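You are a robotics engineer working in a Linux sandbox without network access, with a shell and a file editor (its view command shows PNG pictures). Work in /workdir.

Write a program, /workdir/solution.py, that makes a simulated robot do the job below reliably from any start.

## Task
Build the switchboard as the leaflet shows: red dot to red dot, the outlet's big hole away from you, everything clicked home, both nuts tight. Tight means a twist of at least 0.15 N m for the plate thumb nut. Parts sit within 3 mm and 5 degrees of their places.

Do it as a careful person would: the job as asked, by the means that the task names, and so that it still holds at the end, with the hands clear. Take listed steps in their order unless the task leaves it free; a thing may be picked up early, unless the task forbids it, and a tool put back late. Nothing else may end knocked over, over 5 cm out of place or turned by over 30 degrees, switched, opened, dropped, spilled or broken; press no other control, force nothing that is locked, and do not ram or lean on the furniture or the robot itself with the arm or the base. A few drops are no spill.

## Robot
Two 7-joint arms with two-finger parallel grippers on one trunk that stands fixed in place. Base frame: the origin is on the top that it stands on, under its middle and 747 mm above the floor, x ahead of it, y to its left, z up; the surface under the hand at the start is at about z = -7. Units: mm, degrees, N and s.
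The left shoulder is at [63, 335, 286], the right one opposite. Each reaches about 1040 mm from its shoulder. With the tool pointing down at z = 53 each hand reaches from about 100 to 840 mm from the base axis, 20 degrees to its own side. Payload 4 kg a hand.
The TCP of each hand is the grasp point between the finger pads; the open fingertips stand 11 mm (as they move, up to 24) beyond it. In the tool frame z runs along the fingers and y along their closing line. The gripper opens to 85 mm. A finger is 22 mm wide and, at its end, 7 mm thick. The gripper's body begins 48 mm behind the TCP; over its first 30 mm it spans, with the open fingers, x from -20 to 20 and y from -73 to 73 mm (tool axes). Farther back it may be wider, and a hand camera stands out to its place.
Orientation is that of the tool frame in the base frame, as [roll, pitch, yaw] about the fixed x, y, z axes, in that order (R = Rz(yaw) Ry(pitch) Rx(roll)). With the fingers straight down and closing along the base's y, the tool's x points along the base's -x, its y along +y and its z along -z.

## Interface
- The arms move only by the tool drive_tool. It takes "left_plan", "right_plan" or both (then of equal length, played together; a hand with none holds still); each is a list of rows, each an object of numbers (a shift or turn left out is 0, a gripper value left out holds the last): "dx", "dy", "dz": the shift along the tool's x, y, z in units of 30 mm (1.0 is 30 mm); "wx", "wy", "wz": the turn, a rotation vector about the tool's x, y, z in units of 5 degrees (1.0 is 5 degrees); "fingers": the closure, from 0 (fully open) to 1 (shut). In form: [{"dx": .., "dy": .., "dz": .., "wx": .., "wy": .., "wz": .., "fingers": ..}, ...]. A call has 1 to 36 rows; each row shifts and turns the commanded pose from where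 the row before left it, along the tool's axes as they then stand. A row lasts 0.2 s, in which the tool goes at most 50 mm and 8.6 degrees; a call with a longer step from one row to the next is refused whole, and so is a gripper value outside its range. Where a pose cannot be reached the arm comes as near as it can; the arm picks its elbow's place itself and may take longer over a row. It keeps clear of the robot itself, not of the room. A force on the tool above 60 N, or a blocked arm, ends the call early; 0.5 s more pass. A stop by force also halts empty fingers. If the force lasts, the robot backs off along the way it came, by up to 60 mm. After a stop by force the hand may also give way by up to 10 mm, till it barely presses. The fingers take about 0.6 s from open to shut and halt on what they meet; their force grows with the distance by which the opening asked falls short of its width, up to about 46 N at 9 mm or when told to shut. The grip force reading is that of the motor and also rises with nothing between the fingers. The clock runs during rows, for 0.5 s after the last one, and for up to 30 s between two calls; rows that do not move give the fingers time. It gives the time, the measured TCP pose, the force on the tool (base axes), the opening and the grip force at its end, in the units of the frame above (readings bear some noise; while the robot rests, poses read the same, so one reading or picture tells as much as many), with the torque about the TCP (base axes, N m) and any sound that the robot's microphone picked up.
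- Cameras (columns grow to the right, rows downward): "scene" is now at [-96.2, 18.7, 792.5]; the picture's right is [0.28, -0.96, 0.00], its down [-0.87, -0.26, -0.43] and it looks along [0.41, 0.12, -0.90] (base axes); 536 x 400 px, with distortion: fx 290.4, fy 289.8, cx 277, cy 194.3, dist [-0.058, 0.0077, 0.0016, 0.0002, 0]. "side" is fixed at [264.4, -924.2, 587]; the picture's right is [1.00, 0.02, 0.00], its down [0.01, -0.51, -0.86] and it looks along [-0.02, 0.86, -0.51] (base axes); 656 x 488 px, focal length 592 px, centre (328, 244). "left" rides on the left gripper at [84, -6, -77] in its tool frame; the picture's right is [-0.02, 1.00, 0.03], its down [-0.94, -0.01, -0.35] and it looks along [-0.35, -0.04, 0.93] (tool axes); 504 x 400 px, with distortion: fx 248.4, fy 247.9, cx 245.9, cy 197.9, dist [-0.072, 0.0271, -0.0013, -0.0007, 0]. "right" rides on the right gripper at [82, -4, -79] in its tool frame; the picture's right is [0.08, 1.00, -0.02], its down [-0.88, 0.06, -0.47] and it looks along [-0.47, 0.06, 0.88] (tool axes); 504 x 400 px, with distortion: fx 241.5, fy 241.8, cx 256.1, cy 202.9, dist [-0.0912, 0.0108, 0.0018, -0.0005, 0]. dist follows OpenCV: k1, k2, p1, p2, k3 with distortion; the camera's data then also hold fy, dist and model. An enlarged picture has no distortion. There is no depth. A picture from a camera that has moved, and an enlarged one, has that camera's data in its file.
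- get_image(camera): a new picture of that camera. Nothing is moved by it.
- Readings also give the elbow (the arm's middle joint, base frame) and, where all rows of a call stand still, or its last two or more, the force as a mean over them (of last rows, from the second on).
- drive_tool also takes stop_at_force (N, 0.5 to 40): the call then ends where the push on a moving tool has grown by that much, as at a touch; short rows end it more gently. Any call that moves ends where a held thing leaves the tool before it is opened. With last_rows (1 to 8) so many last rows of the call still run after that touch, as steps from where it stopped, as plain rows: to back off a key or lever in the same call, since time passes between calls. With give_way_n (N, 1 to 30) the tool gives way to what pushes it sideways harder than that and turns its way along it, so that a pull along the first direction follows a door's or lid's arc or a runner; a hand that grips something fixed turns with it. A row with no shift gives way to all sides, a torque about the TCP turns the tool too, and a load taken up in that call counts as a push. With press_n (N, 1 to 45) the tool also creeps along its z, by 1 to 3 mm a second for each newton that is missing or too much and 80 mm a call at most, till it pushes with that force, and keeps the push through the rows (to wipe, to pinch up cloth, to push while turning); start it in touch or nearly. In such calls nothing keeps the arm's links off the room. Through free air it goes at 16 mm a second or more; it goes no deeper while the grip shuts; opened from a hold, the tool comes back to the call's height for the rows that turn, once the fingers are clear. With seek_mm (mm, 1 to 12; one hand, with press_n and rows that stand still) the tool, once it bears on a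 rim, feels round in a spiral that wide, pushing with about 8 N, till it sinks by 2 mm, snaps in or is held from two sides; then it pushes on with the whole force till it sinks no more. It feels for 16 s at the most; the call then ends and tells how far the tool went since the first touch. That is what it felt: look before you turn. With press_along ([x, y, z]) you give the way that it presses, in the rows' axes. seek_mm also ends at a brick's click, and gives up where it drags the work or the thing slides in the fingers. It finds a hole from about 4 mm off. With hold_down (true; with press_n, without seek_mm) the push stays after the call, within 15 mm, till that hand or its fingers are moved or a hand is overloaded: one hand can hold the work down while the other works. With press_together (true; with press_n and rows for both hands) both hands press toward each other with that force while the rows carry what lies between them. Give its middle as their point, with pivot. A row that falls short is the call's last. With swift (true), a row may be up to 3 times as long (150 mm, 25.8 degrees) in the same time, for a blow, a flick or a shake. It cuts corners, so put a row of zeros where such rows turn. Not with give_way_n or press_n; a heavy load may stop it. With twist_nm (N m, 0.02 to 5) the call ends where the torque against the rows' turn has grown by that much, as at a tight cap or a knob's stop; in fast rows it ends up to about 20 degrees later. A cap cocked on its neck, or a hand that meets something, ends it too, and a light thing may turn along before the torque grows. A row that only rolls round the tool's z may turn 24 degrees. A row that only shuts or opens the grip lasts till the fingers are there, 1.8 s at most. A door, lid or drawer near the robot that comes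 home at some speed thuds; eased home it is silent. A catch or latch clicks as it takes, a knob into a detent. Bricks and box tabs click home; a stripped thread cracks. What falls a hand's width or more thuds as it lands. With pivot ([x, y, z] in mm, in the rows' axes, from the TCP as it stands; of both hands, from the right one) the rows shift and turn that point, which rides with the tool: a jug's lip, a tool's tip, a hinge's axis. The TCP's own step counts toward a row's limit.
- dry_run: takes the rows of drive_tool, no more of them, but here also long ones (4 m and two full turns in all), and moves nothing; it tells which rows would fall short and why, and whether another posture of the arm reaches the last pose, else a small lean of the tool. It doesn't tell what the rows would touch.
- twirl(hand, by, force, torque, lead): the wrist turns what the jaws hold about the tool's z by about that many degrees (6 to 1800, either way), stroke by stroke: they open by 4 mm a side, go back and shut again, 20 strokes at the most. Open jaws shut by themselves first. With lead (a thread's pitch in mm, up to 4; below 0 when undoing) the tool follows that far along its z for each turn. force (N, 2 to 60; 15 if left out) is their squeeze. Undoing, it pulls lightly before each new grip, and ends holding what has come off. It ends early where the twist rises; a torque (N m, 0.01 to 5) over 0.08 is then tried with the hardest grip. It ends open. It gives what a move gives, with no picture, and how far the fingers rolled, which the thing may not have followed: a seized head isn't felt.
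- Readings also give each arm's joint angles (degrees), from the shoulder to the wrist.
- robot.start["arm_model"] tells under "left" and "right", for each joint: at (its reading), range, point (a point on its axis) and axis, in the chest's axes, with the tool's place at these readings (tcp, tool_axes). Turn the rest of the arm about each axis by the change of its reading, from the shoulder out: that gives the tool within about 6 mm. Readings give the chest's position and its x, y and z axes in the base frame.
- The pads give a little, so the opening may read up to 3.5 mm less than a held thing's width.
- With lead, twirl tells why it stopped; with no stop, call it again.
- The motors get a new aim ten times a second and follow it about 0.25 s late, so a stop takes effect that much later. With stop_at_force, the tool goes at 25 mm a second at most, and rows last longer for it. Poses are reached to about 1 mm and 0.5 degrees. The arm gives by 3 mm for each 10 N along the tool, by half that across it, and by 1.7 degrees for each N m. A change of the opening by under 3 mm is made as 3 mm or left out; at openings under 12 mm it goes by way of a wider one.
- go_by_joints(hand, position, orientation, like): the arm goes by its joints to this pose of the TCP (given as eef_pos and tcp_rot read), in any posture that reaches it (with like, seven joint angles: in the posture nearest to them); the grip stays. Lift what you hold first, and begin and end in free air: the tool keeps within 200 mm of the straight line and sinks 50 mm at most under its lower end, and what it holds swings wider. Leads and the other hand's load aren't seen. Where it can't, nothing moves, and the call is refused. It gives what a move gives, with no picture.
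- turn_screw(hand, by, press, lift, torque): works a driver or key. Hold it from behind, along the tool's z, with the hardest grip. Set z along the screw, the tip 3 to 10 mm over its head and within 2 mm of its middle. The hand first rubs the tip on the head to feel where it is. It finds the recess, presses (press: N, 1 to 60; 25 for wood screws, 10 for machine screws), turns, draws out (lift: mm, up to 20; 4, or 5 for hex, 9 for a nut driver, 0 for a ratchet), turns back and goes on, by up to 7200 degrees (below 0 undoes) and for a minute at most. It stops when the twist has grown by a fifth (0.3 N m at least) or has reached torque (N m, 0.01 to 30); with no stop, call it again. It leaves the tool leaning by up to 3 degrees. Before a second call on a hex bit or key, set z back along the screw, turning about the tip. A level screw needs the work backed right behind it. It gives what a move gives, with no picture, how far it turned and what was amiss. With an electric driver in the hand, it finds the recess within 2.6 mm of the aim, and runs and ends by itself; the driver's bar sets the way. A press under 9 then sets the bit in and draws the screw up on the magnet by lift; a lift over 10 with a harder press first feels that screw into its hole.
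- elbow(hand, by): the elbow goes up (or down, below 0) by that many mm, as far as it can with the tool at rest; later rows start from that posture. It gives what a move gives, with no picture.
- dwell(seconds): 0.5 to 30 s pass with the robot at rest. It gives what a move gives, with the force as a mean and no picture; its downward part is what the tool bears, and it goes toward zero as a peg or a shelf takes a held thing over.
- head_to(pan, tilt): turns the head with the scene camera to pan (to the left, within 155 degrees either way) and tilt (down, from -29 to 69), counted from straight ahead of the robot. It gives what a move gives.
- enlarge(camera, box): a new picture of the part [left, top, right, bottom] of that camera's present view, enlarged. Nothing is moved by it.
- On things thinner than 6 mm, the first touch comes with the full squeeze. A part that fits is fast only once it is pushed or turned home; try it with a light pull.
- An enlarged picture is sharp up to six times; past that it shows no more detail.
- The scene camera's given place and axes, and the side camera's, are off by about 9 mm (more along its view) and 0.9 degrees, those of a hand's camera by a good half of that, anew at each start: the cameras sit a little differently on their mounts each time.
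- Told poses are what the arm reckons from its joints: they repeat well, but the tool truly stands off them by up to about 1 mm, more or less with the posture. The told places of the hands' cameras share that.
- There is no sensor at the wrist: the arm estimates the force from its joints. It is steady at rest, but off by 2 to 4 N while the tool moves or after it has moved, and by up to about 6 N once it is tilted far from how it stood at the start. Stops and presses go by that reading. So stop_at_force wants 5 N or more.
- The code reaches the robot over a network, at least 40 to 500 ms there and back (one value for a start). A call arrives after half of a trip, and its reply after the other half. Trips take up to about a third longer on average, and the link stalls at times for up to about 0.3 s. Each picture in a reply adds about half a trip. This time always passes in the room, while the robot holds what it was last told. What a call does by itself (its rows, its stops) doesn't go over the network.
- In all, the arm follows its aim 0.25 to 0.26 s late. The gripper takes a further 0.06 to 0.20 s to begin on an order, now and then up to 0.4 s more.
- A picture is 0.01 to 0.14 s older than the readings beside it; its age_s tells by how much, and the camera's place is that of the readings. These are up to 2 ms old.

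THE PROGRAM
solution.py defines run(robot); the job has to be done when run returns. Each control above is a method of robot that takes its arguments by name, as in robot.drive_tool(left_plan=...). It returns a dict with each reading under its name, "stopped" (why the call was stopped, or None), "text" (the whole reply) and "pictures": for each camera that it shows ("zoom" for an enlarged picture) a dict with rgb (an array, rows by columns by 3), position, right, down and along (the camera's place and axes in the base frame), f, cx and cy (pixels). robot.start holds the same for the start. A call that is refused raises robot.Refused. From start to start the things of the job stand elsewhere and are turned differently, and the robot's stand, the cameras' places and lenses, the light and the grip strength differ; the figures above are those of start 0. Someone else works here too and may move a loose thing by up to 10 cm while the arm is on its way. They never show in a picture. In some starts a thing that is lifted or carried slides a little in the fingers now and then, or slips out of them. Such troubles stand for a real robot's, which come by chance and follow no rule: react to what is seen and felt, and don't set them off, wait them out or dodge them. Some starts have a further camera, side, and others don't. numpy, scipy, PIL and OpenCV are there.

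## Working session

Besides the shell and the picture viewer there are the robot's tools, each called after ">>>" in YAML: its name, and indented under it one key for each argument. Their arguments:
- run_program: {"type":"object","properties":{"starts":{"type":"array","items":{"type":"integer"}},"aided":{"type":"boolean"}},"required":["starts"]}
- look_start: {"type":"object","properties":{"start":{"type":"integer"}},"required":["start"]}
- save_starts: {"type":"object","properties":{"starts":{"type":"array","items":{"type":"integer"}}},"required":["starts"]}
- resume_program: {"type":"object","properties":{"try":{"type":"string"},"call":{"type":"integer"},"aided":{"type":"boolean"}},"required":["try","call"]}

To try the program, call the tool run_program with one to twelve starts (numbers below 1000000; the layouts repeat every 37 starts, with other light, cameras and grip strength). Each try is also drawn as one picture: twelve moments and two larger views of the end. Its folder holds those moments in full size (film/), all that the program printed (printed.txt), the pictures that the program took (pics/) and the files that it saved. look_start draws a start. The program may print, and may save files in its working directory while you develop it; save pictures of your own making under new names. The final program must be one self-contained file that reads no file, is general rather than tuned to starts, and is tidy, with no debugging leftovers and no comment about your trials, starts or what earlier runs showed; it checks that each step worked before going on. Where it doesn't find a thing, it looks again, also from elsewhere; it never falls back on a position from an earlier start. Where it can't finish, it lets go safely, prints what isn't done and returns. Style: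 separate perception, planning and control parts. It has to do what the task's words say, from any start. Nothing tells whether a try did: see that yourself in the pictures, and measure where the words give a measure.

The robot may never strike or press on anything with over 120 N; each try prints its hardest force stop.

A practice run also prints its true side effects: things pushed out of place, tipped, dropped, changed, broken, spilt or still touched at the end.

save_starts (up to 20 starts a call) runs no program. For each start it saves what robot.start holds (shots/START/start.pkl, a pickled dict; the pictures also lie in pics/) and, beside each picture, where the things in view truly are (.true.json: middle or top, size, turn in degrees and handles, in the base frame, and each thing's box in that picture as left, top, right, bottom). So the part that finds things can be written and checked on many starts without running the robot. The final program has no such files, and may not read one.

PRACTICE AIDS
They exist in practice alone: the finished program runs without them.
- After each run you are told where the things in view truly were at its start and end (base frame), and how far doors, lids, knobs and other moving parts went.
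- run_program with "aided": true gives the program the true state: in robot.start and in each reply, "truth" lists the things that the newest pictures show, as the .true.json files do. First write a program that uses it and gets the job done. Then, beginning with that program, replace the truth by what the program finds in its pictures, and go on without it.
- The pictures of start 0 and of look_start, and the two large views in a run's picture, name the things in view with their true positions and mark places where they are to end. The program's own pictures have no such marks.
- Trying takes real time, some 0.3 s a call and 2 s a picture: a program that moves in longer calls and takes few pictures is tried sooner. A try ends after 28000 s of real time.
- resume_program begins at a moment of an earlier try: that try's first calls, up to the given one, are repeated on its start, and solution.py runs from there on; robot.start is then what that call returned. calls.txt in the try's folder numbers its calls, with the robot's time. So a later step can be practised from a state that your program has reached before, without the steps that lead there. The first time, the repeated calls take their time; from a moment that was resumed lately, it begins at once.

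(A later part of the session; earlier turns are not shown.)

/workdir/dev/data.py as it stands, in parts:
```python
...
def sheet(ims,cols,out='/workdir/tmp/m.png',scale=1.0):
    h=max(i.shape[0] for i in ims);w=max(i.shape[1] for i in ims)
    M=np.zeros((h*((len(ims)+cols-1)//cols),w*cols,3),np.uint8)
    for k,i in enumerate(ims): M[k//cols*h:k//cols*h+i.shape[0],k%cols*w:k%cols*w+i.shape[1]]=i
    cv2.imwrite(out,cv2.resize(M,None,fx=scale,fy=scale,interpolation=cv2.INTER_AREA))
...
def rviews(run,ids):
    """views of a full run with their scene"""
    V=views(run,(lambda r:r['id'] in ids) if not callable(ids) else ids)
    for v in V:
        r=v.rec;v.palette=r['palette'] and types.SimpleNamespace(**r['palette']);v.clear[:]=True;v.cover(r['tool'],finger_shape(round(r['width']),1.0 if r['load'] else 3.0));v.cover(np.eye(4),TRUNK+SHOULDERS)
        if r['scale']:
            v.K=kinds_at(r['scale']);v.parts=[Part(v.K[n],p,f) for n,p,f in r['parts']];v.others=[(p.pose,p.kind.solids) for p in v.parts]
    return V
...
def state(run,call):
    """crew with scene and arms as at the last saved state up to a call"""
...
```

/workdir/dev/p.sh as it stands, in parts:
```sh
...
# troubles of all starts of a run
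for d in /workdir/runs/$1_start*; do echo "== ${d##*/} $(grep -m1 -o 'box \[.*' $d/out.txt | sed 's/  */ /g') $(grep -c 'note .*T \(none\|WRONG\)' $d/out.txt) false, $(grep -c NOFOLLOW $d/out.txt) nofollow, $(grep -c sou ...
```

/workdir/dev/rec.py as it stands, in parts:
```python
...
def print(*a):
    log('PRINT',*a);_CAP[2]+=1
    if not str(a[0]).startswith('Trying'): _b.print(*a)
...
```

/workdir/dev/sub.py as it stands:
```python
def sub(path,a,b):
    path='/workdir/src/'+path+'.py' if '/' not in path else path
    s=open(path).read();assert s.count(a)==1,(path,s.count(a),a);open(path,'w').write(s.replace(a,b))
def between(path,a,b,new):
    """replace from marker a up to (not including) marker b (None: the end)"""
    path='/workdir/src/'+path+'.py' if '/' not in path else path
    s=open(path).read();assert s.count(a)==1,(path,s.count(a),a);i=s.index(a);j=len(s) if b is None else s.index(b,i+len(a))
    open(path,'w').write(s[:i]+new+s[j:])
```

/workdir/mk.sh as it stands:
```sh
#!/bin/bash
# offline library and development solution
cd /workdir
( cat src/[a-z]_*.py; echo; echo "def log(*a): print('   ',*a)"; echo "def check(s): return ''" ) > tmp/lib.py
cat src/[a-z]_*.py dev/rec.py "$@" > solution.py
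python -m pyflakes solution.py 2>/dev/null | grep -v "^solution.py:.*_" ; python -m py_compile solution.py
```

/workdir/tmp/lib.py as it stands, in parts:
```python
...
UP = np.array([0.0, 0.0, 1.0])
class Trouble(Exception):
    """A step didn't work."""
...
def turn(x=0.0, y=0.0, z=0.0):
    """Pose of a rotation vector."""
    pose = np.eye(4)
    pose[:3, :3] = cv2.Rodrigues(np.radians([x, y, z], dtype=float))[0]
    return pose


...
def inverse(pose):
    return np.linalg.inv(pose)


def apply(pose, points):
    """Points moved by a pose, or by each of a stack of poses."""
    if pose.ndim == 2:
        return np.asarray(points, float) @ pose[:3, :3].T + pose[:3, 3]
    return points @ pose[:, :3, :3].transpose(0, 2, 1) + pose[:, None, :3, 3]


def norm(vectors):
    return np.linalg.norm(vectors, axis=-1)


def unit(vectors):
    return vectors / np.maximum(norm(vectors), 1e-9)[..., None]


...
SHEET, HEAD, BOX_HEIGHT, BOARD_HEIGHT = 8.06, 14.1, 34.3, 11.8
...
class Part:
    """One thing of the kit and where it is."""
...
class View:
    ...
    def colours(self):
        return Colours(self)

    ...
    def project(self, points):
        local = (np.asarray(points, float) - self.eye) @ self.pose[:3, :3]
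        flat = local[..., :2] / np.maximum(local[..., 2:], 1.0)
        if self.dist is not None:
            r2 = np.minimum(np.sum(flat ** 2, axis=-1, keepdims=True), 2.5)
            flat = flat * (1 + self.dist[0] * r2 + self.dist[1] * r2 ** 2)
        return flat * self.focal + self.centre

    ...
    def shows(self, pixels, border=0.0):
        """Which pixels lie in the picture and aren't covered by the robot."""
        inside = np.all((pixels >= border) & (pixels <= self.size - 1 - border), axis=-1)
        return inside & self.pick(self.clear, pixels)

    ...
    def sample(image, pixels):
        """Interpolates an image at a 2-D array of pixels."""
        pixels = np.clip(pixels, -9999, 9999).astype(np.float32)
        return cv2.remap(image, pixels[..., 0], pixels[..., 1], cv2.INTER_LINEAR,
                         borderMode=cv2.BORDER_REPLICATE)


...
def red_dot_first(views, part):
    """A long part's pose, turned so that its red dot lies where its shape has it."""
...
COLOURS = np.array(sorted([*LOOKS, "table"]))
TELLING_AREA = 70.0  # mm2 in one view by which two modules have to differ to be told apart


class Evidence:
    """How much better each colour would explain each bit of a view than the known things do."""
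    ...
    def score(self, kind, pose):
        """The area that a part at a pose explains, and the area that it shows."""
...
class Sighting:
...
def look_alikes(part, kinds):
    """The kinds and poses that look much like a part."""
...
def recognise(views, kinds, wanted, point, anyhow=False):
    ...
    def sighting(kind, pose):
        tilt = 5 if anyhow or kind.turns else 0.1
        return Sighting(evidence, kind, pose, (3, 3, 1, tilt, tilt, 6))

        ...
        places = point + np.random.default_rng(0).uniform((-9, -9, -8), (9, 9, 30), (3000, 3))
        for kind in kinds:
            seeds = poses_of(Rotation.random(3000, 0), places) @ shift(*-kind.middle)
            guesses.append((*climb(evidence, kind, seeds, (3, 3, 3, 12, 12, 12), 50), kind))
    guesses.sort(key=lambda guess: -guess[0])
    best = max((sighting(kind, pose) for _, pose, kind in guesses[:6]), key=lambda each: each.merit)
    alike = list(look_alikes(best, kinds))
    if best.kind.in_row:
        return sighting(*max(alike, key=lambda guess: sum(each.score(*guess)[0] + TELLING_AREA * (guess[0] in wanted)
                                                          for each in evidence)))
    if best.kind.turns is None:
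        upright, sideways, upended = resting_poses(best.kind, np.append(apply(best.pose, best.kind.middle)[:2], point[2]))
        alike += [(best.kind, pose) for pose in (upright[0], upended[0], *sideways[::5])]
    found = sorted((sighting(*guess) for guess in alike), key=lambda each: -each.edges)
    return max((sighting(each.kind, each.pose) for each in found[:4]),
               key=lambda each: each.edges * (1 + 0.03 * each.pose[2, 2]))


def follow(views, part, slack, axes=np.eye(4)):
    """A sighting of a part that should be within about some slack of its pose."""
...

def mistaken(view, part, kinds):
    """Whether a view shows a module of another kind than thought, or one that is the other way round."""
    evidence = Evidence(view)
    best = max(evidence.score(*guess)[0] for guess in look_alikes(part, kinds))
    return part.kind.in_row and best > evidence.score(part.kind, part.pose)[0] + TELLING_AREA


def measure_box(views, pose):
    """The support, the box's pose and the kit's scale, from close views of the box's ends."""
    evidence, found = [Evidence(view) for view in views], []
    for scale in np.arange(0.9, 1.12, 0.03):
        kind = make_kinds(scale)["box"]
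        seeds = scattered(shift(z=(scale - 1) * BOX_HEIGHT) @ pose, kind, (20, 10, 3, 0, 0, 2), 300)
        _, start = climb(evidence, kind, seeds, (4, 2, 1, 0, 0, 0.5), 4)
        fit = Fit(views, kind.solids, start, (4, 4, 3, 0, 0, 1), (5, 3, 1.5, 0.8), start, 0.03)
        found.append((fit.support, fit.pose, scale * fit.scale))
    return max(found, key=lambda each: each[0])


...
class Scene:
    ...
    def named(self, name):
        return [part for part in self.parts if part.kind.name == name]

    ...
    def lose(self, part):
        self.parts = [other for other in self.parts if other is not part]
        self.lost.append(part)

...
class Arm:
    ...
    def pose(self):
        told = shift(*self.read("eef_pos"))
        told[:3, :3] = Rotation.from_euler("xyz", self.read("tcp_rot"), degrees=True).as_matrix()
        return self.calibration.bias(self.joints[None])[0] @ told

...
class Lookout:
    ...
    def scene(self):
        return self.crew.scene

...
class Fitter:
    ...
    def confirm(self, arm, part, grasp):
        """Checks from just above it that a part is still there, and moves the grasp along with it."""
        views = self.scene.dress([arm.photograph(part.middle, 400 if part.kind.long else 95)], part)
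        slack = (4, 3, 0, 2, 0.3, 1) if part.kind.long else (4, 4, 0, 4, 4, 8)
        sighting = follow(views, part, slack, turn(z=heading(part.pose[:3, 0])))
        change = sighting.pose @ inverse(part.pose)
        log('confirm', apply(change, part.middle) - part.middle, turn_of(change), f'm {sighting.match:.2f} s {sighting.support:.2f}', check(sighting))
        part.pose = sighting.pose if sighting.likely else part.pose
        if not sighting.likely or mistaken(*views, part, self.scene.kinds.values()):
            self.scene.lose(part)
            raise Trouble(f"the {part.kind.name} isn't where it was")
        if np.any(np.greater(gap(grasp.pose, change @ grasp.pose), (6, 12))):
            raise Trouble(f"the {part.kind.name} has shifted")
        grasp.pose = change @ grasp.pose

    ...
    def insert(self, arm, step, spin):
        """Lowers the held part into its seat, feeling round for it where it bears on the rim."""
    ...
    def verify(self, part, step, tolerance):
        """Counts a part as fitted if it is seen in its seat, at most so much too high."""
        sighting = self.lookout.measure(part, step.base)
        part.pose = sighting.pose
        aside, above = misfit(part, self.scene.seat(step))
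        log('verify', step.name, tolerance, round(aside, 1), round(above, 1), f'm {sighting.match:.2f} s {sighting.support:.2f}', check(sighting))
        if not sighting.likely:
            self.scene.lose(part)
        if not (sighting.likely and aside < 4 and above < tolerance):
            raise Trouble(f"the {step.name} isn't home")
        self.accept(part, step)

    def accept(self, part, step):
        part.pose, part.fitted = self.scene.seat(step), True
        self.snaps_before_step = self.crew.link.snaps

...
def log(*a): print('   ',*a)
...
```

```bash
cd /workdir && export OMP_NUM_THREADS=1 && head -20 dev/t34.py && cat > dev/t48.py <<'E'
from data import *
def ridges(view, pose, solid):
    corners=apply(pose,solid.corners);total=[]
    for a,b in zip(corners[:3],corners[3:]):
        line=np.linspace(a,b,12)[2:-2]
        pts=line+np.linspace(-1,1,9)[:,None,None]*unit(np.cross(b-a,view.eye-a))
        prof=np.log(view.sample(view.opponent,view.project(pts))[...,0]).mean(axis=1)
        total.append(np.ptp(prof))
    return np.array(total)*100
for run in sys.argv[1:]:
    print('\n',run,end=' ')
    for v in rviews(run,lambda r:r['tag'][0]=='confirm'):
        p=min(v.parts,key=lambda p:norm(p.middle-v.rec['args'][0]));v.others=[o for o in v.others if o[0] is not p.pose]
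        if p.kind.name not in('switch','bell push') or p.pose[2,2]<.9: continue
        s=follow([v],p,(4,4,0,4,4,8))
        a,b=(ridges(v,s.pose@turn(z=z),p.kind.solids[-1]) for z in (0,180))
        print(p.kind.name[0],a.round().astype(int),b.round().astype(int),end='; ')
E
python dev/t48.py 025_start5 025_start7 025_start10 025_start11 025_start12 025_start13 023_start0 023_start1 023_start4 2>&1 | tail -12
```

```text
from data import *
NAME={'fuse module':'fuse','indicator module':'indicator','outlet module':'outlet','switch module':'switch','bell push module':'bell push','fan regulator module':'regulator','fuse carrier':'carrier','regulator cap':'cap','plate thumb nut':'nut','module grid':'grid','face plate':'plate'}
def true(r,m):
    t=r['truth'];t=t['things'] if isinstance(t,dict) else t
    return min(t,key=lambda t:norm(m-t['centre']))
if __name__=='__main__':
 for run in ('022_start8','022_start9','022_start2','022_start3'):
  E=[]
  for v in rviews(run,lambda r:r['tag'][0]==sys.argv[1]):
    r=v.rec;t=np.array(r['args'][0])
    if r['width']<5: continue
    if r['load']:
        p=Part(v.K[r['load'][0]],r['tool']@r['load'][1]);ax=turn(z=heading(r['tool'][:3,1])-90)
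        A=follow([v],p,(2,1,3,1,3,.5) if p.kind.long else (2,1,4,1,6,1),ax);B=follow([v],p,(3,.3,4,1,3,.5) if p.kind.long else (4,0.3,5,1,10,1),ax)
    else:
        p=min(v.parts,key=lambda p:norm(p.middle-t));v.others=[o for o in v.others if o[0] is not p.pose];ax=turn(z=heading(p.pose[:3,0]))
        A=follow([v],p,(4,3,1,1,.3,1) if p.kind.long else (4,4,1,1,1,8),ax);B=follow([v],p,(4,3,0,2,.3,1) if p.kind.long else (4,4,0,5,5,8),ax)
    T=true(r,p.middle);e=[apply(x.pose,p.kind.middle)-T['centre'] for x in (p,A,B)];E.append(norm(np.array(e)))
    if max(E[-1])>2.2 or min(A.support,B.support)<.75: print(run[-1],v.id,p.kind.name,*e,f'{A.support:.2f} {B.support:.2f} m {A.match:.2f} {B.match:.2f}',T['tilt'],*[round(angle_between(x.pose[:3,2],UP)) for x in (p,A,B)])
  print(len(E),np.median(E,0))

 025_start5 s [ 0 27 27] [1 4 4]; s [ 0 47 45] [ 0 12 11]; s [ 2 19 19] [ 3 19 20]; s [ 1 10 12] [ 4 14 15]; s [ 1 38 35] [ 1 14 15]; b [ 1 40 39] [ 1 82 81]; 
 025_start7 s [ 1  9 10] [ 1 13 14]; s [ 1 19 19] [ 0 12 12]; s [ 1 32 29] [0 9 9]; s [1 3 4] [ 2 21 20]; s [1 3 3] [ 1 19 21]; b [ 1 60 63] [ 1 81 77]; 
 025_start10 s [ 0 10 10] [ 0 12 12]; s [ 0 29 27] [ 3 12 11]; s [ 0 37 34] [ 0 12 12]; s [ 1 18 18] [ 0 20 19]; s [ 2 29 29] [1 9 9]; b [ 3 52 53] [ 2 79 80]; 
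 025_start11 s [1 4 3] [ 0 13 13]; s [1 4 3] [ 1 12 13]; s [ 0 24 21] [ 5 12 13]; s [ 0 22 21] [ 0 18 18]; s [ 1 31 29] [ 1 13 11]; b [ 1 69 68] [ 1 85 86]; 
 025_start12 s [ 1 23 23] [ 1 11 11]; s [ 0 13 12] [ 0 13 13]; s [ 2 20 17] [ 1 13 14]; s [0 6 3] [ 0 16 15]; s [1 2 2] [2 8 9]; s [0 4 3] [ 1 18 17]; b [ 1 71 72] [ 1 91 91]; 
 025_start13 s [ 0 15 13] [ 2 15 15]; s [0 7 6] [ 0 15 15]; s [0 7 6] [ 0 15 16]; s [0 7 7] [ 0 16 17]; s [2 5 4] [ 0 20 19]; s [ 1 23 22] [ 1 16 16]; s [ 1 13 12] [ 1 15 15]; s [ 1 37 35] [0 9 9]; s [1 4 3] [ 1 19 19]; b [ 0 42 39] [ 1 62 62]; 
 023_start0 s [0 5 4] [ 1 16 14]; s [0 3 3] [ 1 16 16]; s [ 2 14 14] [ 0 14 15]; s [3 6 6] [ 1 14 14]; s [ 0 13 11] [ 1 16 16]; s [ 2 17 16] [ 0 11 12]; s [ 0 10 12] [2 8 8]; b [ 1 58 61] [ 2 83 83]; 
 023_start1 s [ 0 17 15] [1 8 7]; s [ 0 27 26] [2 7 7]; s [2 9 7] [1 8 9]; s [ 2 37 29] [1 5 4]; s [0 9 8] [ 3 10 11]; b [ 0 67 67] [ 2 72 73]; 
 023_start4 s [ 1 13 12] [ 1 14 13]; s [0 7 5] [ 1 16 14]; s [0 7 8] [ 3 16 16]; s [0 7 8] [ 1 16 14]; s [ 2 12 11] [ 1 15 13]; b [ 1 65 69] [ 2 87 85]; 
```

```bash
cd /workdir && export OMP_NUM_THREADS=1 && cat > dev/t49.py <<'E'
from data import *
ims=[]
for run in sys.argv[1:]:
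    for v in rviews(run,lambda r:r['tag'][0]=='confirm'):
        p=min(v.parts,key=lambda p:norm(p.middle-v.rec['args'][0]));v.others=[o for o in v.others if o[0] is not p.pose]
        if p.kind.name not in('switch','bell push') or p.pose[2,2]<.9: continue
        s=follow([v],p,(4,4,0,4,4,8))
        im=v.rgb[...,::-1].copy()
        for k,q in enumerate(v.project(apply(s.pose,p.kind.solids[-1].corners))): cv2.circle(im,tuple(q.round().astype(int).tolist()),2,[(0,0,255),(0,160,0),(255,0,255)][k%3],-1)
        c=v.project(p.middle+8*UP).astype(int);ims.append(cv2.getRectSubPix(im,(260,200),c.tolist()))
sheet(ims,6)
E
python dev/t49.py 025_start5 025_start7 025_start12 2>&1 | tail
```

```text
(no output)
```

View /workdir/tmp/m.png

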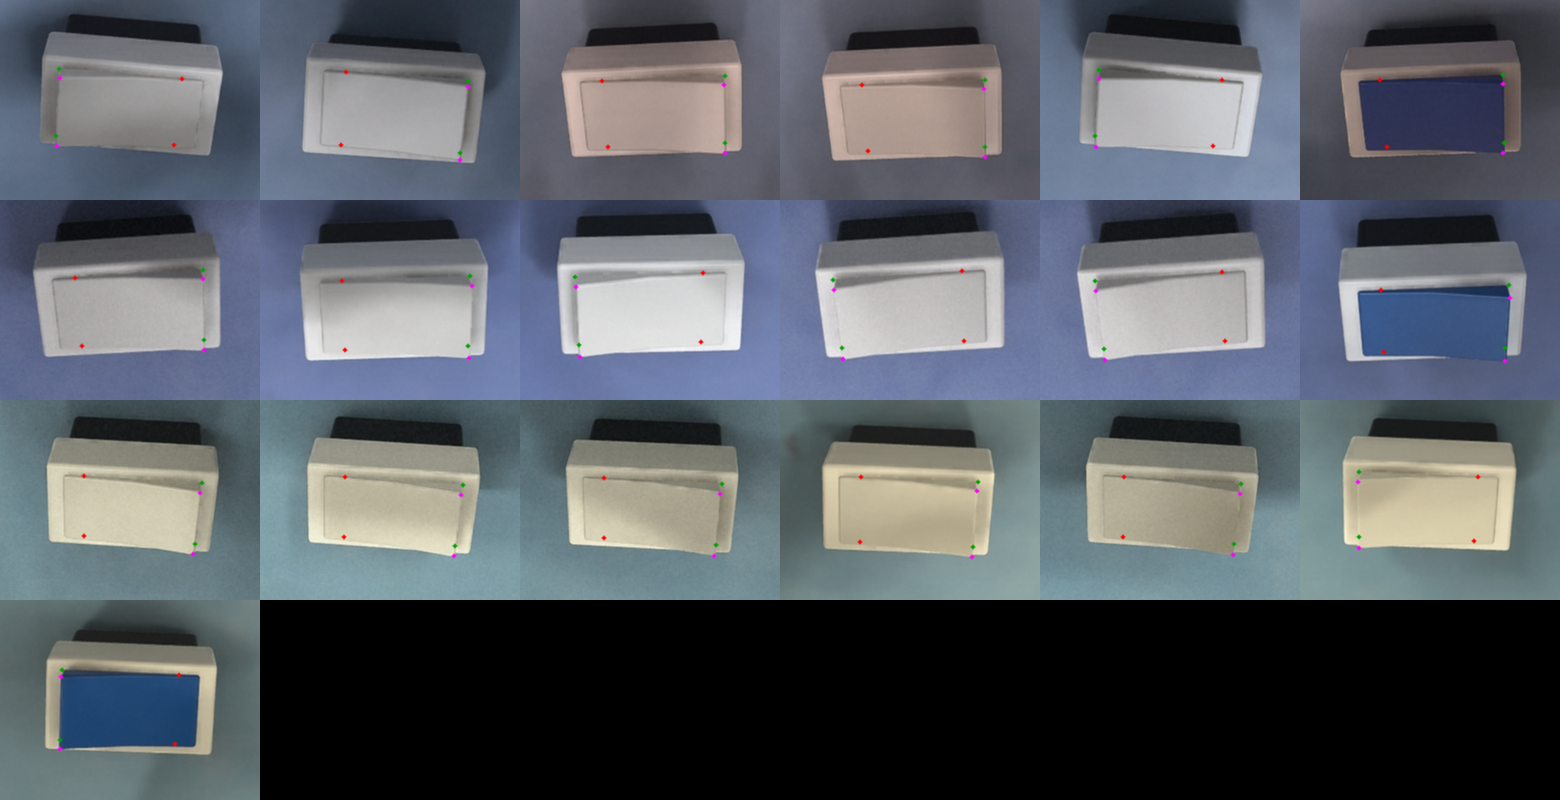

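```bash
cd /workdir && export OMP_NUM_THREADS=1 && cat > dev/t48.py <<'E'
from data import *
def wedge(view, pose, scale):
    """contrast between the rocker's flank near its tall end and its top"""
    side=np.sign(apply(inverse(pose),view.eye)[0])
    ys=np.linspace(9,14.5,8)
    flank=[(8.8*side,y,HEAD+2.3) for y in ys];top=[(7.6*side,y,HEAD+4.0) for y in ys]
    a,b=np.log(view.sample(view.opponent,view.project(apply(pose,np.array([flank,top])*scale)))[...,0]).mean(axis=1)
    return (b-a)*100
for run in sys.argv[1:]:
    print('\n',run,end=' ')
    for v in rviews(run,lambda r:r['tag'][0]=='confirm'):
        p=min(v.parts,key=lambda p:norm(p.middle-v.rec['args'][0]));v.others=[o for o in v.others if o[0] is not p.pose]
        if p.kind.name not in('switch','bell push') or p.pose[2,2]<.9: continue
        s=follow([v],p,(4,4,0,4,4,8))
        a,b=(wedge(v,s.pose@turn(z=z),p.kind.scale) for z in (0,180))
        e=apply(inverse(s.pose),v.eye)-HEAD*UP
        print(p.kind.name[0],round(np.degrees(np.arctan2(abs(e[0]),e[2]))),'°',round(a),round(b),end='; ')
E
python dev/t48.py 025_start5 025_start7 025_start10 025_start11 025_start12 025_start13 023_start0 023_start1 023_start4 023_start3 023_start6 022_start2 022_start8 022_start9 2>&1 | tail -14
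```

```text
 025_start5 s 30 ° 13 -3; s 20 ° 44 9; s 30 ° 37 2; s 30 ° 31 0; s 30 ° 67 3; b 29 ° 23 -3; 
 025_start7 s 29 ° 58 2; s 30 ° 38 6; s 32 ° 33 3; s 31 ° 49 3; s 31 ° 49 3; b 38 ° 57 1; 
 025_start10 s 31 ° 46 -1; s 27 ° 37 3; s 26 ° 16 -1; s 30 ° 50 4; s 26 ° 17 -1; b 26 ° 5 -5; 
 025_start11 s 31 ° 41 3; s 31 ° 41 5; s 29 ° 48 2; s 32 ° 65 1; s 29 ° 25 0; b 31 ° 40 3; 
 025_start12 s 34 ° 37 2; s 34 ° 15 -1; s 34 ° 21 1; s 31 ° 26 0; s 34 ° 20 0; s 32 ° 9 1; b 24 ° 16 -4; 
 025_start13 s 31 ° 56 4; s 14 ° 49 9; s 15 ° 49 10; s 15 ° 49 9; s 32 ° 58 2; s 29 ° 57 6; s 31 ° 14 0; s 30 ° 20 0; s 31 ° 37 4; b 29 ° 75 6; 
 023_start0 s 41 ° 50 1; s 33 ° 15 1; s 31 ° 23 -3; s 31 ° 24 -1; s 29 ° 19 2; s 40 ° 41 2; s 33 ° 42 7; b 29 ° 13 0; 
 023_start1 s 27 ° 23 -7; s 25 ° 20 -1; s 26 ° 10 0; s 32 ° 32 -1; s 26 ° 36 1; b 17 ° -1 -7; 
 023_start4 s 35 ° 55 6; s 30 ° 7 -3; s 22 ° 22 -2; s 38 ° 9 -1; s 22 ° 5 -6; b 30 ° -1 -9; 
 023_start3 s 26 ° 47 4; s 37 ° 45 1; s 38 ° 47 1; s 20 ° 21 -2; s 19 ° 19 -1; b 26 ° 66 6; 
 023_start6 s 30 ° 5 -3; s 30 ° 59 4; s 29 ° 35 1; s 27 ° 22 -3; s 28 ° 35 -1; b 27 ° 38 6; 
 022_start2 s 27 ° 9 -2; s 37 ° 44 3; s 27 ° 39 1; s 27 ° 41 2; s 37 ° 38 1; b 37 ° 24 -2; 
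 022_start8 s 29 ° 21 -2; s 27 ° 58 1; s 29 ° 5 -4; s 27 ° 34 0; s 39 ° 0 0; s 28 ° 37 0; b 27 ° -6 -5; 
 022_start9 s 28 ° 45 -1; s 40 ° 25 -1; s 30 ° 29 -7; s 30 ° 31 -4; s 30 ° 19 -1; s 32 ° 20 -3; b 27 ° 19 -2; 
```

```bash
cd /workdir && export OMP_NUM_THREADS=1 && cat > tmp/e.py <<'E'
import sys;sys.path.insert(0,'dev')
from sub import *
sub('g_recognise','TELLING_AREA = 70.0  # mm2 in one view by which two modules have to differ to be told apart\n','')
sub('g_recognise','''        return sighting(*max(alike, key=lambda guess: sum(each.score(*guess)[0] + TELLING_AREA * (guess[0] in wanted)
                                                          for each in evidence)))
''','''        return sighting(*max(alike, key=lambda guess: sum(each.score(*guess)[0] + 25 * (guess[0] in wanted)
                                                          for each in evidence)))
''')
between('g_recognise','def mistaken(','def measure_box','''def rocker_shade(view, kind, pose):
    """How much darker than its top a rocker's flank looks near the end that should stand out."""
    toward = unit(apply(inverse(pose), view.eye))
    points = [[(np.sign(toward[0]) * x, y, HEAD + z) for y in range(9, 15)] for x, z in ((8.8, 2.3), (7.6, 4.0))]
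    pixels = view.project(apply(pose, np.multiply(points, kind.scale)))
    flank, top = view.sample(view.colours.light, pixels).mean(axis=1)
    seen = abs(toward[0]) > 0.2 and abs(toward[1]) < 0.3 and toward[2] > 0.5 and view.shows(pixels).all()
    return top - flank if seen else np.nan


def truer_look_alike(view, part, kinds):
    """The true kind and pose of a module that a view shows to be another than thought, or the other way round."""
    evidence, turned_round = Evidence(view), part.pose @ turn(z=180)
    best = max(look_alikes(part, kinds), key=lambda guess: evidence.score(*guess)[0])
    if evidence.score(*best)[0] > evidence.score(part.kind, part.pose)[0] + 70:
        return best
    if (part.kind.name in ("switch", "bell push")
            and rocker_shade(view, part.kind, turned_round) > rocker_shade(view, part.kind, part.pose) + 0.05):
        return part.kind, turned_round
    return None


''')
sub('r_handle','''        part.pose = sighting.pose if sighting.likely else part.pose
        if not sighting.likely or mistaken(*views, part, self.scene.kinds.values()):
            self.scene.lose(part)
            raise Trouble(f"the {part.kind.name} isn't where it was")
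''','''        if not sighting.likely:
            self.scene.lose(part)
            raise Trouble(f"the {part.kind.name} isn't where it was")
        part.pose = sighting.pose
        truer = part.kind.in_row and truer_look_alike(*views, part, self.scene.small_kinds)
        if truer:
            part.kind, part.pose = truer
            raise Trouble(f"the {part.kind.name} was misjudged")
''')
E
python tmp/e.py && ./mk.sh && cat > dev/t48.py <<'E'
from data import *
for run in sys.argv[1:]:
    print('\n',run,end=' ')
    for v in rviews(run,lambda r:r['tag'][0]=='confirm'):
        p=min(v.parts,key=lambda p:norm(p.middle-v.rec['args'][0]));v.others=[o for o in v.others if o[0] is not p.pose]
        if not p.kind.in_row: continue
        s=follow([v],p,(4,4,0,4,4,8));K=[k for k in v.K.values() if not k.long]
        if not s.likely: continue
        a=truer_look_alike(v,Part(p.kind,s.pose),K)
        if a: print('FALSE',v.id,p.kind.name,a[0].name,end='; ')
        if p.kind.turns==(0,):
            b=truer_look_alike(v,Part(p.kind,s.pose@turn(z=180)),K);print(p.kind.name[0]+'U'*int(s.pose[2,2]>.9)+('+' if b else '-'),end=' ')
E
python dev/t48.py 025_start5 025_start7 025_start10 025_start11 025_start12 025_start13 023_start0 > tmp/o1 2>&1 & python dev/t48.py 023_start1 023_start4 023_start3 023_start6 022_start2 022_start8 022_start9 2>&1 | tail -14; wait; cat tmp/o1
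```

```text
 023_start1 oU+ FALSE 430 switch switch; s- sU+ FALSE 477 switch switch; s- FALSE 494 switch switch; s- sU+ FALSE 532 switch switch; s- sU+ FALSE 572 switch switch; s- sU+ FALSE 610 switch switch; s- sU+ FALSE 650 bell push bell push; b- bU- 
 023_start4 oU+ s- FALSE 461 switch switch; s- sU+ FALSE 505 switch switch; s- sU+ FALSE 544 switch switch; s- sU+ FALSE 581 switch switch; s- FALSE 597 switch switch; s- sU+ FALSE 636 switch switch; s- sU+ FALSE 673 bell push bell push; b- FALSE 696 bell push bell push; b- bU+ 
 023_start3 oU+ FALSE 448 switch switch; s- sU+ s- s- FALSE 523 switch switch; s- sU+ FALSE 567 switch switch; s- sU+ FALSE 611 switch switch; s- sU+ FALSE 654 switch switch; s- sU+ FALSE 701 bell push bell push; b- bU+ 
 023_start6 oU- oU+ s- s- FALSE 482 switch switch; s- sU+ FALSE 523 switch switch; s- sU+ FALSE 562 switch switch; s- sU+ s- FALSE 618 switch switch; s- sU+ FALSE 661 switch switch; s- sU+ FALSE 703 bell push bell push; b+ bU+ 
 022_start2 oU+ FALSE 413 switch switch; s- FALSE 432 switch switch; s- FALSE 515 switch switch; s- sU+ FALSE 552 switch switch; s- sU+ FALSE 596 switch switch; s- sU+ FALSE 633 switch switch; s- sU+ FALSE 676 switch switch; s- sU+ FALSE 715 bell push bell push; b- bU+ 
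 022_start8 oU+ s- FALSE 442 switch switch; s- sU+ s- FALSE 508 switch switch; s- sU+ FALSE 554 switch switch; s- sU+ FALSE 613 switch switch; s- sU+ s- FALSE 667 switch switch; s- FALSE 671 switch switch; s- sU- sU+ FALSE 714 bell push bell push; b- FALSE 731 bell push bell push; bU- 
 022_start9 oU+ s- FALSE 614 switch switch; s- sU+ FALSE 655 switch switch; s- sU+ FALSE 703 switch switch; s- FALSE 719 switch switch; s- sU+ FALSE 756 switch switch; s- sU+ FALSE 795 switch switch; s- sU+ FALSE 847 switch switch; s- FALSE 864 switch switch; s- sU+ FALSE 906 bell push bell push; b- bU+ 
 025_start5 oU+ FALSE 441 switch switch; s- sU+ FALSE 481 switch switch; s- sU+ FALSE 521 switch switch; s- sU+ FALSE 558 switch switch; s- FALSE 591 switch switch; s- sU+ s- sU+ b- bU+ 
 025_start7 oU+ FALSE 408 switch switch; s- FALSE 425 switch switch; s- sU+ FALSE 466 switch switch; s- sU+ s+ sU+ FALSE 550 switch switch; s- sU+ FALSE 588 switch switch; s- sU+ FALSE 631 bell push bell push; b- bU+ 
 025_start10 oU+ FALSE 444 switch switch; s- sU+ FALSE 487 switch switch; s- sU+ s- s- FALSE 565 switch switch; s- sU+ FALSE 607 switch switch; s- sU+ FALSE 647 switch switch; s- sU+ FALSE 687 bell push bell push; b- bU+ 
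 025_start11 oU+ s- FALSE 440 switch switch; s- sU+ s- FALSE 492 switch switch; s- sU+ FALSE 529 switch switch; s- sU+ FALSE 572 switch switch; s- sU+ FALSE 611 switch switch; s- sU+ FALSE 651 bell push bell push; b- FALSE 667 bell push bell push; b- bU+ 
 025_start12 oU+ s- FALSE 445 switch switch; s- sU+ FALSE 482 switch switch; s- sU+ FALSE 521 switch switch; s- sU+ FALSE 559 switch switch; s- sU+ s- FALSE 634 switch switch; s- sU+ FALSE 674 switch switch; s- sU+ b- FALSE 742 bell push bell push; b- bU+ 
 025_start13 oU+ FALSE 419 switch switch; s- sU+ FALSE 454 switch switch; s- sU+ sU+ sU+ sU+ FALSE 772 switch switch; s- sU+ FALSE 811 switch switch; s- sU+ FALSE 850 switch switch; s- sU+ s- s- sU+ FALSE 955 bell push bell push; b- bU+ 
 023_start0 oU+ s- FALSE 469 switch switch; s- sU+ FALSE 507 switch switch; s- FALSE 524 switch switch; s- sU+ sU+ FALSE 601 switch switch; s- sU+ s- FALSE 661 switch switch; s- sU+ s- s+ sU+ s- s- s- sU+ FALSE 836 bell push bell push; b- bU+ 
```

```bash
cd /workdir && export OMP_NUM_THREADS=1 && cat > tmp/e.py <<'E'
import sys;sys.path.insert(0,'dev')
from sub import *
sub('g_recognise','and toward[2] > 0.5 and view','and pose[2, 2] > 0.95 and view')
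sub('g_recognise',"than its top a rocker's flank","than its top an upright rocker's flank")
E
python tmp/e.py && ./mk.sh; python dev/t48.py 025_start5 025_start7 025_start10 025_start11 025_start12 025_start13 023_start0 > tmp/o1 2>&1 & python dev/t48.py 023_start1 023_start4 023_start3 023_start6 022_start2 022_start8 022_start9 > tmp/o2 2>&1; wait; cat tmp/o1 tmp/o2 | tr ' ' '\n' | sort | uniq -c | grep -v start
cat > dev/t50.py <<'E'
from data import *
def redness(views,part,pose):
    dot = next(solid for solid in part.kind.solids if solid.colour == "red").corners.mean(axis=0)
    ring = np.array([turn(z=angle)[:3, 0] for angle in range(0, 360, 30)])
    steps=[]
    for view in views:
        pixels = view.project(apply(pose, dot + np.array([2.0, 7.0])[:, None, None] * ring))
        if view.shows(pixels, 1).all():
            inner, outer = np.median(view.sample(view.colours.green + view.colours.blue / 2, pixels), axis=1)
            steps.append(outer - inner)
    return np.round(steps,2)
for run in sys.argv[1:]:
    V=rviews(run,lambda r:'inspect_long' in r['tag']);c=state(run,330);g=c.scene.named('grid')[0]
    import glob
    c=state(run,int(sorted(glob.glob(f'/workdir/runs/{run}/s[0-9]*.pkl'))[0][-8:-4]));g=c.scene.named('grid')[0]
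    print(run,redness(V,g,g.pose),redness(V,g,g.pose@turn(z=180)))
E
python dev/t50.py 025_start5 025_start7 025_start10 025_start11 025_start12 025_start13 023_start0 023_start1 023_start4 023_start3 023_start6 2>&1 | tail -12
```

```text
     28 
      1 731
      1 FALSE
      1 b+
     16 b-
     12 bU+
      2 bU-
      2 bell
     14 oU+
      1 oU-
      1 push
      1 push;
      2 s+
    104 s-
     78 sU+
      1 sU-
025_start5 [1.04 0.93] [0. 0.]
025_start7 [0.94 0.93] [ 0. -0.]
025_start10 [1.23 1.37] [ 0. -0. -0.]
025_start11 [1.17 1.1 ] [-0. -0. -0.]
025_start12 [0.93 0.95] [-0.01 -0.  ]
025_start13 [1.26 1.12] [-0.  0.]
023_start0 [0.98 0.93] [0. 0.]
023_start1 [1.11 0.96] [-0.  0.]
023_start4 [1.23 1.06] [-0.  0.]
023_start3 [0.87 1.01] [-0.  0.]
023_start6 [0.94 0.89] [ 0. -0.  0.]
```

```bash
cd /workdir && export OMP_NUM_THREADS=1 && cat > dev/t51.py <<'E'
from data import *
ims=[]
for run in sys.argv[1:]:
    for v in rviews(run,lambda r:r['tag'][0]=='confirm' and min(r['parts'],key=lambda p:norm(p[1][:3,3]-r['args'][0]))[0]=='bell push'):
        p=min(v.parts,key=lambda p:norm(p.middle-v.rec['args'][0]));v.others=[o for o in v.others if o[0] is not p.pose]
        if p.pose[2,2]<.9: continue
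        s=follow([v],p,(4,4,0,4,4,8));E=Evidence(v)
        print(run,v.id,*[round(100*rocker_shade(v,p.kind,s.pose@turn(z=z))) for z in (0,180)],round(E.score(p.kind,s.pose)[0]-E.score(p.kind,s.pose@turn(z=180))[0]))
        c=v.project(p.middle+8*UP).astype(int);ims.append(cv2.getRectSubPix(v.rgb[...,::-1].copy(),(230,170),c.tolist()))
sheet(ims,5)
E
python dev/t51.py 022_start8 025_start5 025_start7 025_start10 025_start11 025_start12 025_start13 023_start0 023_start1 023_start4 2>&1 | tail -12
```

```text
022_start8 731 -14 -7 51
025_start5 719 22 -3 37
025_start7 646 58 1 60
025_start10 704 1 -7 34
025_start11 683 37 3 40
025_start12 762 9 -7 27
025_start13 970 75 6 21
023_start0 852 11 0 41
023_start1 666 -8 -10 12
023_start4 713 -4 -10 50
```

View /workdir/tmp/m.png

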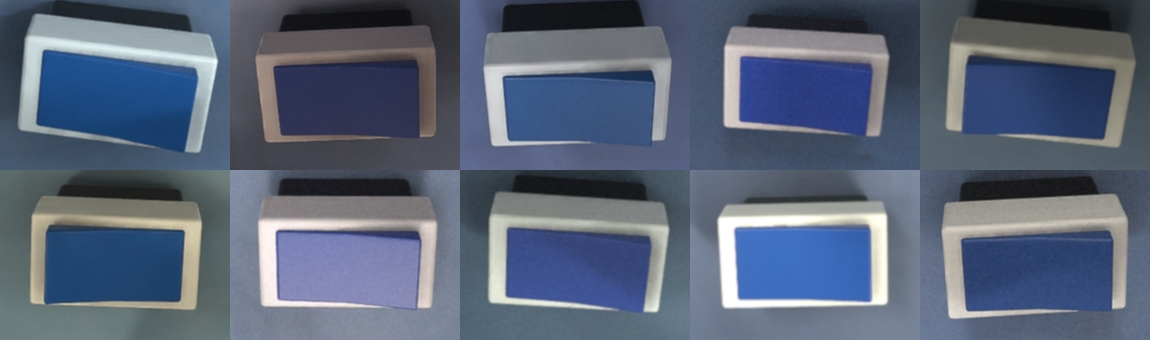

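```bash
cd /workdir && export OMP_NUM_THREADS=1 && cat > tmp/e.py <<'E'
import sys;sys.path.insert(0,'dev')
from sub import *
between('g_recognise','def truer_look_alike(','def measure_box','''def truer_look_alike(view, part, kinds):
    """The true kind and pose of a module that a view shows to be another than thought, or the other way round."""
    evidence, kind = Evidence(view), part.kind
    best = max(look_alikes(part, kinds), key=lambda guess: evidence.score(*guess)[0])
    if evidence.score(*best)[0] > evidence.score(kind, part.pose)[0] + 70:
        return best
    as_thought, turned_round = (evidence.score(kind, pose)[0] + 300 * rocker_shade(view, kind, pose)
                                for pose in (part.pose, part.pose @ turn(z=180)))
    if kind.name in ("switch", "bell push") and turned_round > as_thought + 15:
        return kind, part.pose @ turn(z=180)
    return None


''')
between('f_survey','def red_dot_first(',None,'''def red_dot_first(views, part):
    """A long part's pose, turned so that its red dot lies where its shape has it, or face down if neither end has it."""
    dot = next(solid for solid in part.kind.solids if solid.colour == "red").corners.mean(axis=0)
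    ring = np.array([turn(z=angle)[:3, 0] for angle in range(0, 360, 30)])

    def redness(pose):
        steps = []
        for view in views:
            pixels = view.project(apply(pose, dot + np.array([2.0, 7.0])[:, None, None] * ring))
            if view.shows(pixels, 1).all():
                inner, outer = np.median(view.sample(view.colours.green + view.colours.blue / 2, pixels), axis=1)
                steps.append(outer - inner)
        return np.percentile(steps, 75) if steps else 0.1

    return max((part.pose, part.pose @ turn(z=180)), key=redness)
''')
E
python tmp/e.py; grep -n "red_dot_first" src/*; cat src/k_kin.py src/d_calib.py
```

```text
src/f_survey.py:149:def red_dot_first(views, part):
src/g_recognise.py:267:        pose = red_dot_first(views, Part(part.kind, pose))


# =============================================================================
# Planning
# =============================================================================

class ArmModel:
    """Kinematics of one arm, from the model that the robot tells."""

    SWIVELS = np.radians([0.0, 15, -15, 30, -30])[:, None]

    def __init__(self, model, chest):
        self.low, self.high = np.array(model["range"], float).T
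        self.points, self.axes = np.zeros((7, 3)), np.zeros((7, 3))
        frame = chest.copy()
        for i, (point, axis) in enumerate(zip(np.array(model["point"]), np.array(model["axis"]))):
            self.points[i], self.axes[i] = apply(frame, point), unit(frame[:3, :3] @ axis)
            frame = frame @ shift(*point) @ turn(*(-axis * model["at"][i])) @ shift(*-point)
        tool = shift(*model["tcp"])
        tool[:3, :3] = Rotation.from_matrix(np.array(model["tool_axes"]).T).as_matrix()
        self.tool = frame @ tool
        self.shoulder = np.array([*self.points[0, :2], self.points[1, 2]])
        self.upper, self.fore = np.diff(self.points[[1, 3, 5], 2])
        self.hand = self.tool[2, 3] - self.points[5, 2]
        self.signs = np.sign(self.axes.sum(axis=1))

    def forward(self, postures):
        """Tool poses for rows of joint angles."""
        frames = np.eye(4)
        for point, axis, angles in zip(self.points, self.axes, postures.T):
            frames = frames @ turns(np.outer(angles, axis), point) @ shift(*-point)
        return frames @ self.tool

    def postures(self, poses):
        """For each tool pose the easiest elbow-up posture and its strain, which is inf out of reach."""
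        reach = (poses[:, :3, 3] - self.hand * poses[:, :3, 2] - self.shoulder)[:, None]
        span, along = norm(reach)[..., None], unit(reach)
        foot = (self.upper ** 2 - self.fore ** 2 + span ** 2) / (2 * span)
        above = unit(UP - along * along[..., 2:])
        out = above * np.cos(self.SWIVELS) + np.cross(along, above) * np.sin(self.SWIVELS)
        elbow = foot * along + np.sqrt(np.maximum(self.upper ** 2 - foot ** 2, 1.0)) * out
        upper, fore = unit(elbow), unit(reach - elbow)
        hinge = unit(np.cross(upper, fore))
        shoulder = self._zyz(np.stack([np.cross(hinge, upper), hinge, upper], -1))
        shoulder = np.where(np.abs(shoulder[..., 2:]) > 90, shoulder * [1, -1, 1] + [180, 0, 180], shoulder)
        wrist = np.stack([np.cross(hinge, fore), hinge, fore], -2) @ poses[:, None, :3, :3] @ self.tool[:3, :3].T
        bend = angle_between(upper, fore)[..., None]
        postures = wrap(np.concatenate([shoulder, bend, self._zyz(wrist)], -1) * self.signs)
        strain = self.strain(postures) + self._crowding(elbow, reach)
        return postures[np.arange(len(poses)), strain.argmin(axis=1)], strain.min(axis=1)

    def strain(self, postures):
        """How awkward postures are: near a stop, nearly stretched, or with twisted links."""
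        room = np.minimum(postures - self.low, self.high - postures)
        room[..., 3] = np.minimum(room[..., 3] * 3, (postures[..., 3] - 14) / 1.5)
        room[..., 5] = np.minimum(room[..., 5], postures[..., 5] - 10)
        margin = room.min(axis=-1)
        twist = 0.3 * np.abs(postures[..., 2]) + 0.1 * np.abs(postures[..., 4])
        return np.where(margin < 1.5, np.inf, 3 * np.maximum(0, 20 - margin) + twist)

    def _crowding(self, elbow, reach):
        """The strain of links near the head's post or the other arm, as they are or with the elbow at its highest."""
        links = [0.8 * elbow, *(elbow + share * (reach - elbow) for share in (0, 0.33, 0.67, 1))]
        x, y, z = np.moveaxis(self.shoulder + links, -1, 0)
        to_post, to_arm = np.hypot(x - 10 + z / 4, y), np.hypot(x - self.shoulder[0], y + self.shoulder[1]) - 20
        distance = np.minimum(to_post, to_arm).min(axis=0)
        distance = np.minimum(distance, distance[:, :1])
        return np.where(distance < 115, np.inf, np.maximum(170 - distance, 0))

    def elbow_height(self, posture):
        return self.shoulder[2] + self.upper * np.cos(np.radians(posture[1]))

    def stretched(self, posture):
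        """A like posture with the hand pointing down, well away from the column."""
        return np.array([posture[0] - posture[2] / 2, 22, 0, 108, 0, 50, posture[6]])

    @staticmethod
    def effort(before, after):
        """About how many seconds it takes from one posture to another."""
        return np.max(np.abs(after - before) / [25, 25, 80, 25, 40, 40, 40], axis=-1)

    @staticmethod
    def _zyz(frames):
        return np.degrees(np.stack([np.arctan2(frames[..., 1, 2], frames[..., 0, 2]),
                                    np.arccos(np.clip(frames[..., 2, 2], -1, 1)),
                                    np.arctan2(frames[..., 2, 1], -frames[..., 2, 0])], -1))


def match_patch(image, patch, near, reach):
    """Sub-pixel corner (row, column) of a patch in an image, and how well it matches."""
    low = np.maximum(np.rint(near).astype(int) - reach, 0)
    window = image[low[0]:low[0] + patch.shape[0] + 2 * reach, low[1]:low[1] + patch.shape[1] + 2 * reach]
    if np.any(np.array(window.shape) < np.array(patch.shape) + 2):
        return near, 0.0
    score = cv2.matchTemplate(window, patch, cv2.TM_CCOEFF_NORMED)
    row, col = np.add(np.unravel_index(score[1:-1, 1:-1].argmax(), score[1:-1, 1:-1].shape), 1)
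    offset = [peak_offset(*score[row - 1:row + 2, col]), peak_offset(*score[row, col - 1:col + 2])]
    return low + [row, col] + offset, score[row, col]


def peak_offset(before, peak, after):
    return np.clip(0.5 * (before - after) / np.minimum(before - 2 * peak + after, -1e-9), -0.5, 0.5)


def track_lettering(views, label):
    """Pixels of the same bits of the label's lettering in each view (NaN where not seen)."""
    step, side = 0.25, 48
    grid = level_grid(label, (-85, 85), (-55, 55), step)
    inks = []
    for view in views:
        pixels = view.project(grid)
        plan = view.sample(view.rgb.astype(np.float32).mean(axis=2), pixels)
        ink = cv2.morphologyEx(plan, cv2.MORPH_BLACKHAT, np.ones((13, 13), np.uint8))
        ink -= cv2.morphologyEx(ink, cv2.MORPH_OPEN, np.ones((45, 1), np.uint8))
        inks.append(cv2.GaussianBlur(ink * view.shows(pixels, 3), (0, 0), 1.2))
    inked = cv2.boxFilter(inks[0], -1, (side, 8 * side))[len(grid) // 2]
    start = np.array([len(grid) // 2 - 4 * side, np.argmax(inked[side:-side]) + side // 2])
    strip = inks[0][start[0]:start[0] + 8 * side, start[1]:start[1] + side]
    tracks = np.full((len(views), 8, 2), np.nan)
    for i, (view, ink) in enumerate(zip(views, inks)):
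        found, _ = match_patch(ink, strip, start, 80)
        for k in range(8):
            corner, score = match_patch(ink, strip[k * side:(k + 1) * side], found + [k * side, 0], 10)
            if score > 0.8:
                middle = grid[0, 0] + label[:3, :2] @ (corner + (side - 1) / 2) * step
                tracks[i, k] = view.project(middle)
    return tracks


class Calibration:
    """How an arm's camera mount and the zeros of its joints differ from what is told."""

    SPREAD = np.array([5.0] * 3 + [0.5] * 3 + [0.1] * 7)

    def __init__(self, model, values=np.zeros(13)):
        self.model, self.zeros = model, values[6:13]
        self.mount = shift(*values[:3]) @ turn(*values[3:6])

    def bias(self, postures):
        """The moves that take the tool from its told poses to its true ones."""
        return self.model.forward(postures + self.zeros) @ inverse(self.model.forward(postures))

    def correct(self, views):
        for view, bias in zip(views, self.bias(np.array([view.joints for view in views]))):
            view.pose = bias @ view.told @ self.mount


def calibrate(models, views, label):
    """Calibrations of the arms from each one's views of the label, the label's height and the remaining error."""
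    def calibrations(values):
        found = [Calibration(model, own) for model, own in zip(models, values[:-1].reshape(len(models), -1))]
        for calibration, own in zip(found, views):
            calibration.correct(own)
        return found

    def scatter(values):
        calibrations(values)
        points = np.array([view.on_level(track, values[-1]) for view, track in zip(every_view, tracks)])
        middle = np.nansum(points, axis=0) / np.maximum(seen.sum(axis=0), 1)[:, None]
        return np.nan_to_num(points - middle)[..., :2]

    every_view, spread = sum(views, []), np.tile(Calibration.SPREAD, len(models))
    values = np.append(0 * spread, label[2, 3])
    for _ in range(2):
        calibrations(values)
        tracks = track_lettering(every_view, shift(z=values[-1] - label[2, 3]) @ label)
        seen = np.isfinite(tracks[..., 0])
        values = least_squares(lambda v: np.append(scatter(v), 0.35 * v[:-1] / spread), values,
                               loss="soft_l1", f_scale=0.4, x_scale=[*spread, 5]).x
    enough = all(np.sum(own.sum(axis=1) >= 3) >= 9 for own in np.split(seen, len(models)))
    return calibrations(values), values[-1], np.percentile(norm(scatter(values))[seen], 85) if enough else np.inf
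```

```bash
cd /workdir && grep -H "Trying" runs/02[235]_start*/out.txt | cut -c6-110 | sed 's/out.txt//; s/PRINT Trying again://'
```

```text
022_start2/:[786 c437]  the fingers didn't get the switch.
022_start2/:[1624 c929]  no hand can take the nut.
022_start2/:[1630 c962]  no hand can take the nut.
022_start2/:[1638 c995]  no hand can take the nut.
022_start2/:[1963 c1066]  the left hand ended 3 mm and 99 degrees short.
022_start3/:[1330 c794]  the plate is nowhere to be seen.
022_start3/:[1388 c842]  the plate is nowhere to be seen.
022_start3/:[1448 c891]  the plate is nowhere to be seen.
022_start3/:[1509 c940]  the plate is nowhere to be seen.
022_start3/:[1570 c989]  the plate is nowhere to be seen.
022_start3/:[1630 c1038]  the plate is nowhere to be seen.
022_start3/:[1692 c1087]  the plate is nowhere to be seen.
022_start3/:[1753 c1136]  the plate is nowhere to be seen.
022_start8/:[869 c455]  the left arm stopped: stopped in row 4 (left hand): the
022_start8/:[1089 c568]  the right hand finds no way with the switch.
022_start8/:[1291 c667]  the switch has shifted.
022_start8/:[1324 c687]  the switch has shifted.
022_start8/:[1742 c940]  the nut doesn't go into its place.
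022_start8/:[1868 c959]  the left hand ended 0 mm and 103 degrees short.
022_start8/:[2000 c996]  the nut slipped in the right hand.
022_start9/:[726 c338]  the fuse slipped in the left hand.
022_start9/:[907 c414]  the indicator isn't where it was.
022_start9/:[933 c426]  the indicator isn't where it was.
022_start9/:[959 c438]  the indicator isn't where it was.
022_start9/:[986 c450]  the indicator isn't where it was.
022_start9/:[1012 c462]  the indicator isn't where it was.
022_start9/:[1040 c474]  the indicator isn't where it was.
022_start9/:[1066 c486]  the indicator isn't where it was.
022_start9/:[1795 c821]  the switch slipped in the left hand.
022_start9/:[2455 c1115]  the right hand ended 41 mm and 0 degrees short.
022_start9/:[2535 c1130]  the right hand ended 41 mm and 1 degrees short.
022_start9/:[2712 c1177]  the left hand ended 2 mm and 108 degrees short.
022_start9/:[2792 c1192]  the left hand ended 1 mm and 108 degrees short.
023_start0/:[758 c387]  the indicator has turned in the fingers.
023_start0/:[1007 c513]  the switch slipped in the left hand.
023_start0/:[1071 c548]  the switch slipped in the left hand.
023_start0/:[1439 c746]  the switch slipped in the left hand.
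023_start0/:[1513 c789]  the switch has shifted.
023_start0/:[1939 c1010]  the carrier isn't where it was.
023_start0/:[2402 c1124]  the nut doesn't get tight.
023_start1/:[1648 c813]  the nut doesn't get tight.
023_start1/:[1905 c857]  the nut doesn't get tight.
023_start3/:[522 c308]  the fuse isn't where it was.
023_start4/:[1231 c681]  the bell push has turned in the fingers.
023_start4/:[1681 c871]  the nut doesn't get tight.
023_start4/:[1930 c931]  the nut doesn't get tight.
023_start5/:[880 c490]  the switch isn't where it was.
023_start5/:[1439 c813]  the plate slipped in the right hand.
023_start5/:[1666 c952]  the nut slipped in the right hand.
023_start5/:[1749 c996]  the nut slipped in the left hand.
023_start5/:[1844 c1045]  the nut isn't where it was.
023_start5/:[2517 c1375]  the nut doesn't get tight.
023_start5/:[2800 c1557]  the nut is nowhere to be seen.
023_start5/:[2931 c1643]  the nut is nowhere to be seen.
023_start5/:[3110 c1741]  the nut is nowhere to be seen.
023_start5/:[3264 c1830]  the nut is nowhere to be seen.
023_start5/:[3434 c1925]  the nut is nowhere to be seen.
023_start5/:[3563 c2005]  the nut is nowhere to be seen.
023_start5/:[3721 c2096]  the nut is nowhere to be seen.
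023_start5/:[3909 c2191]  the nut is nowhere to be seen.
025_start10/:[1475 c736]  the regulator slipped in the left hand.
025_start12/:[1260 c588]  the switch slipped in the left hand.
025_start13/:[963 c513]  no hand can take the switch.
025_start13/:[996 c562]  no hand can take the switch.
025_start13/:[1232 c740]  the switch slipped in the left hand.
025_start13/:[1940 c1073]  the carrier isn't where it was.
025_start13/:[2560 c1215]  the nut doesn't get tight.
025_start13/:[2586 c1225]  the nut has shifted.
025_start13/:[2601 c1234]  the fingers didn't get the nut.
025_start5/:[1039 c565]  the switch slipped in the right hand.
025_start5/:[1161 c634]  the switch isn't where it was.
```

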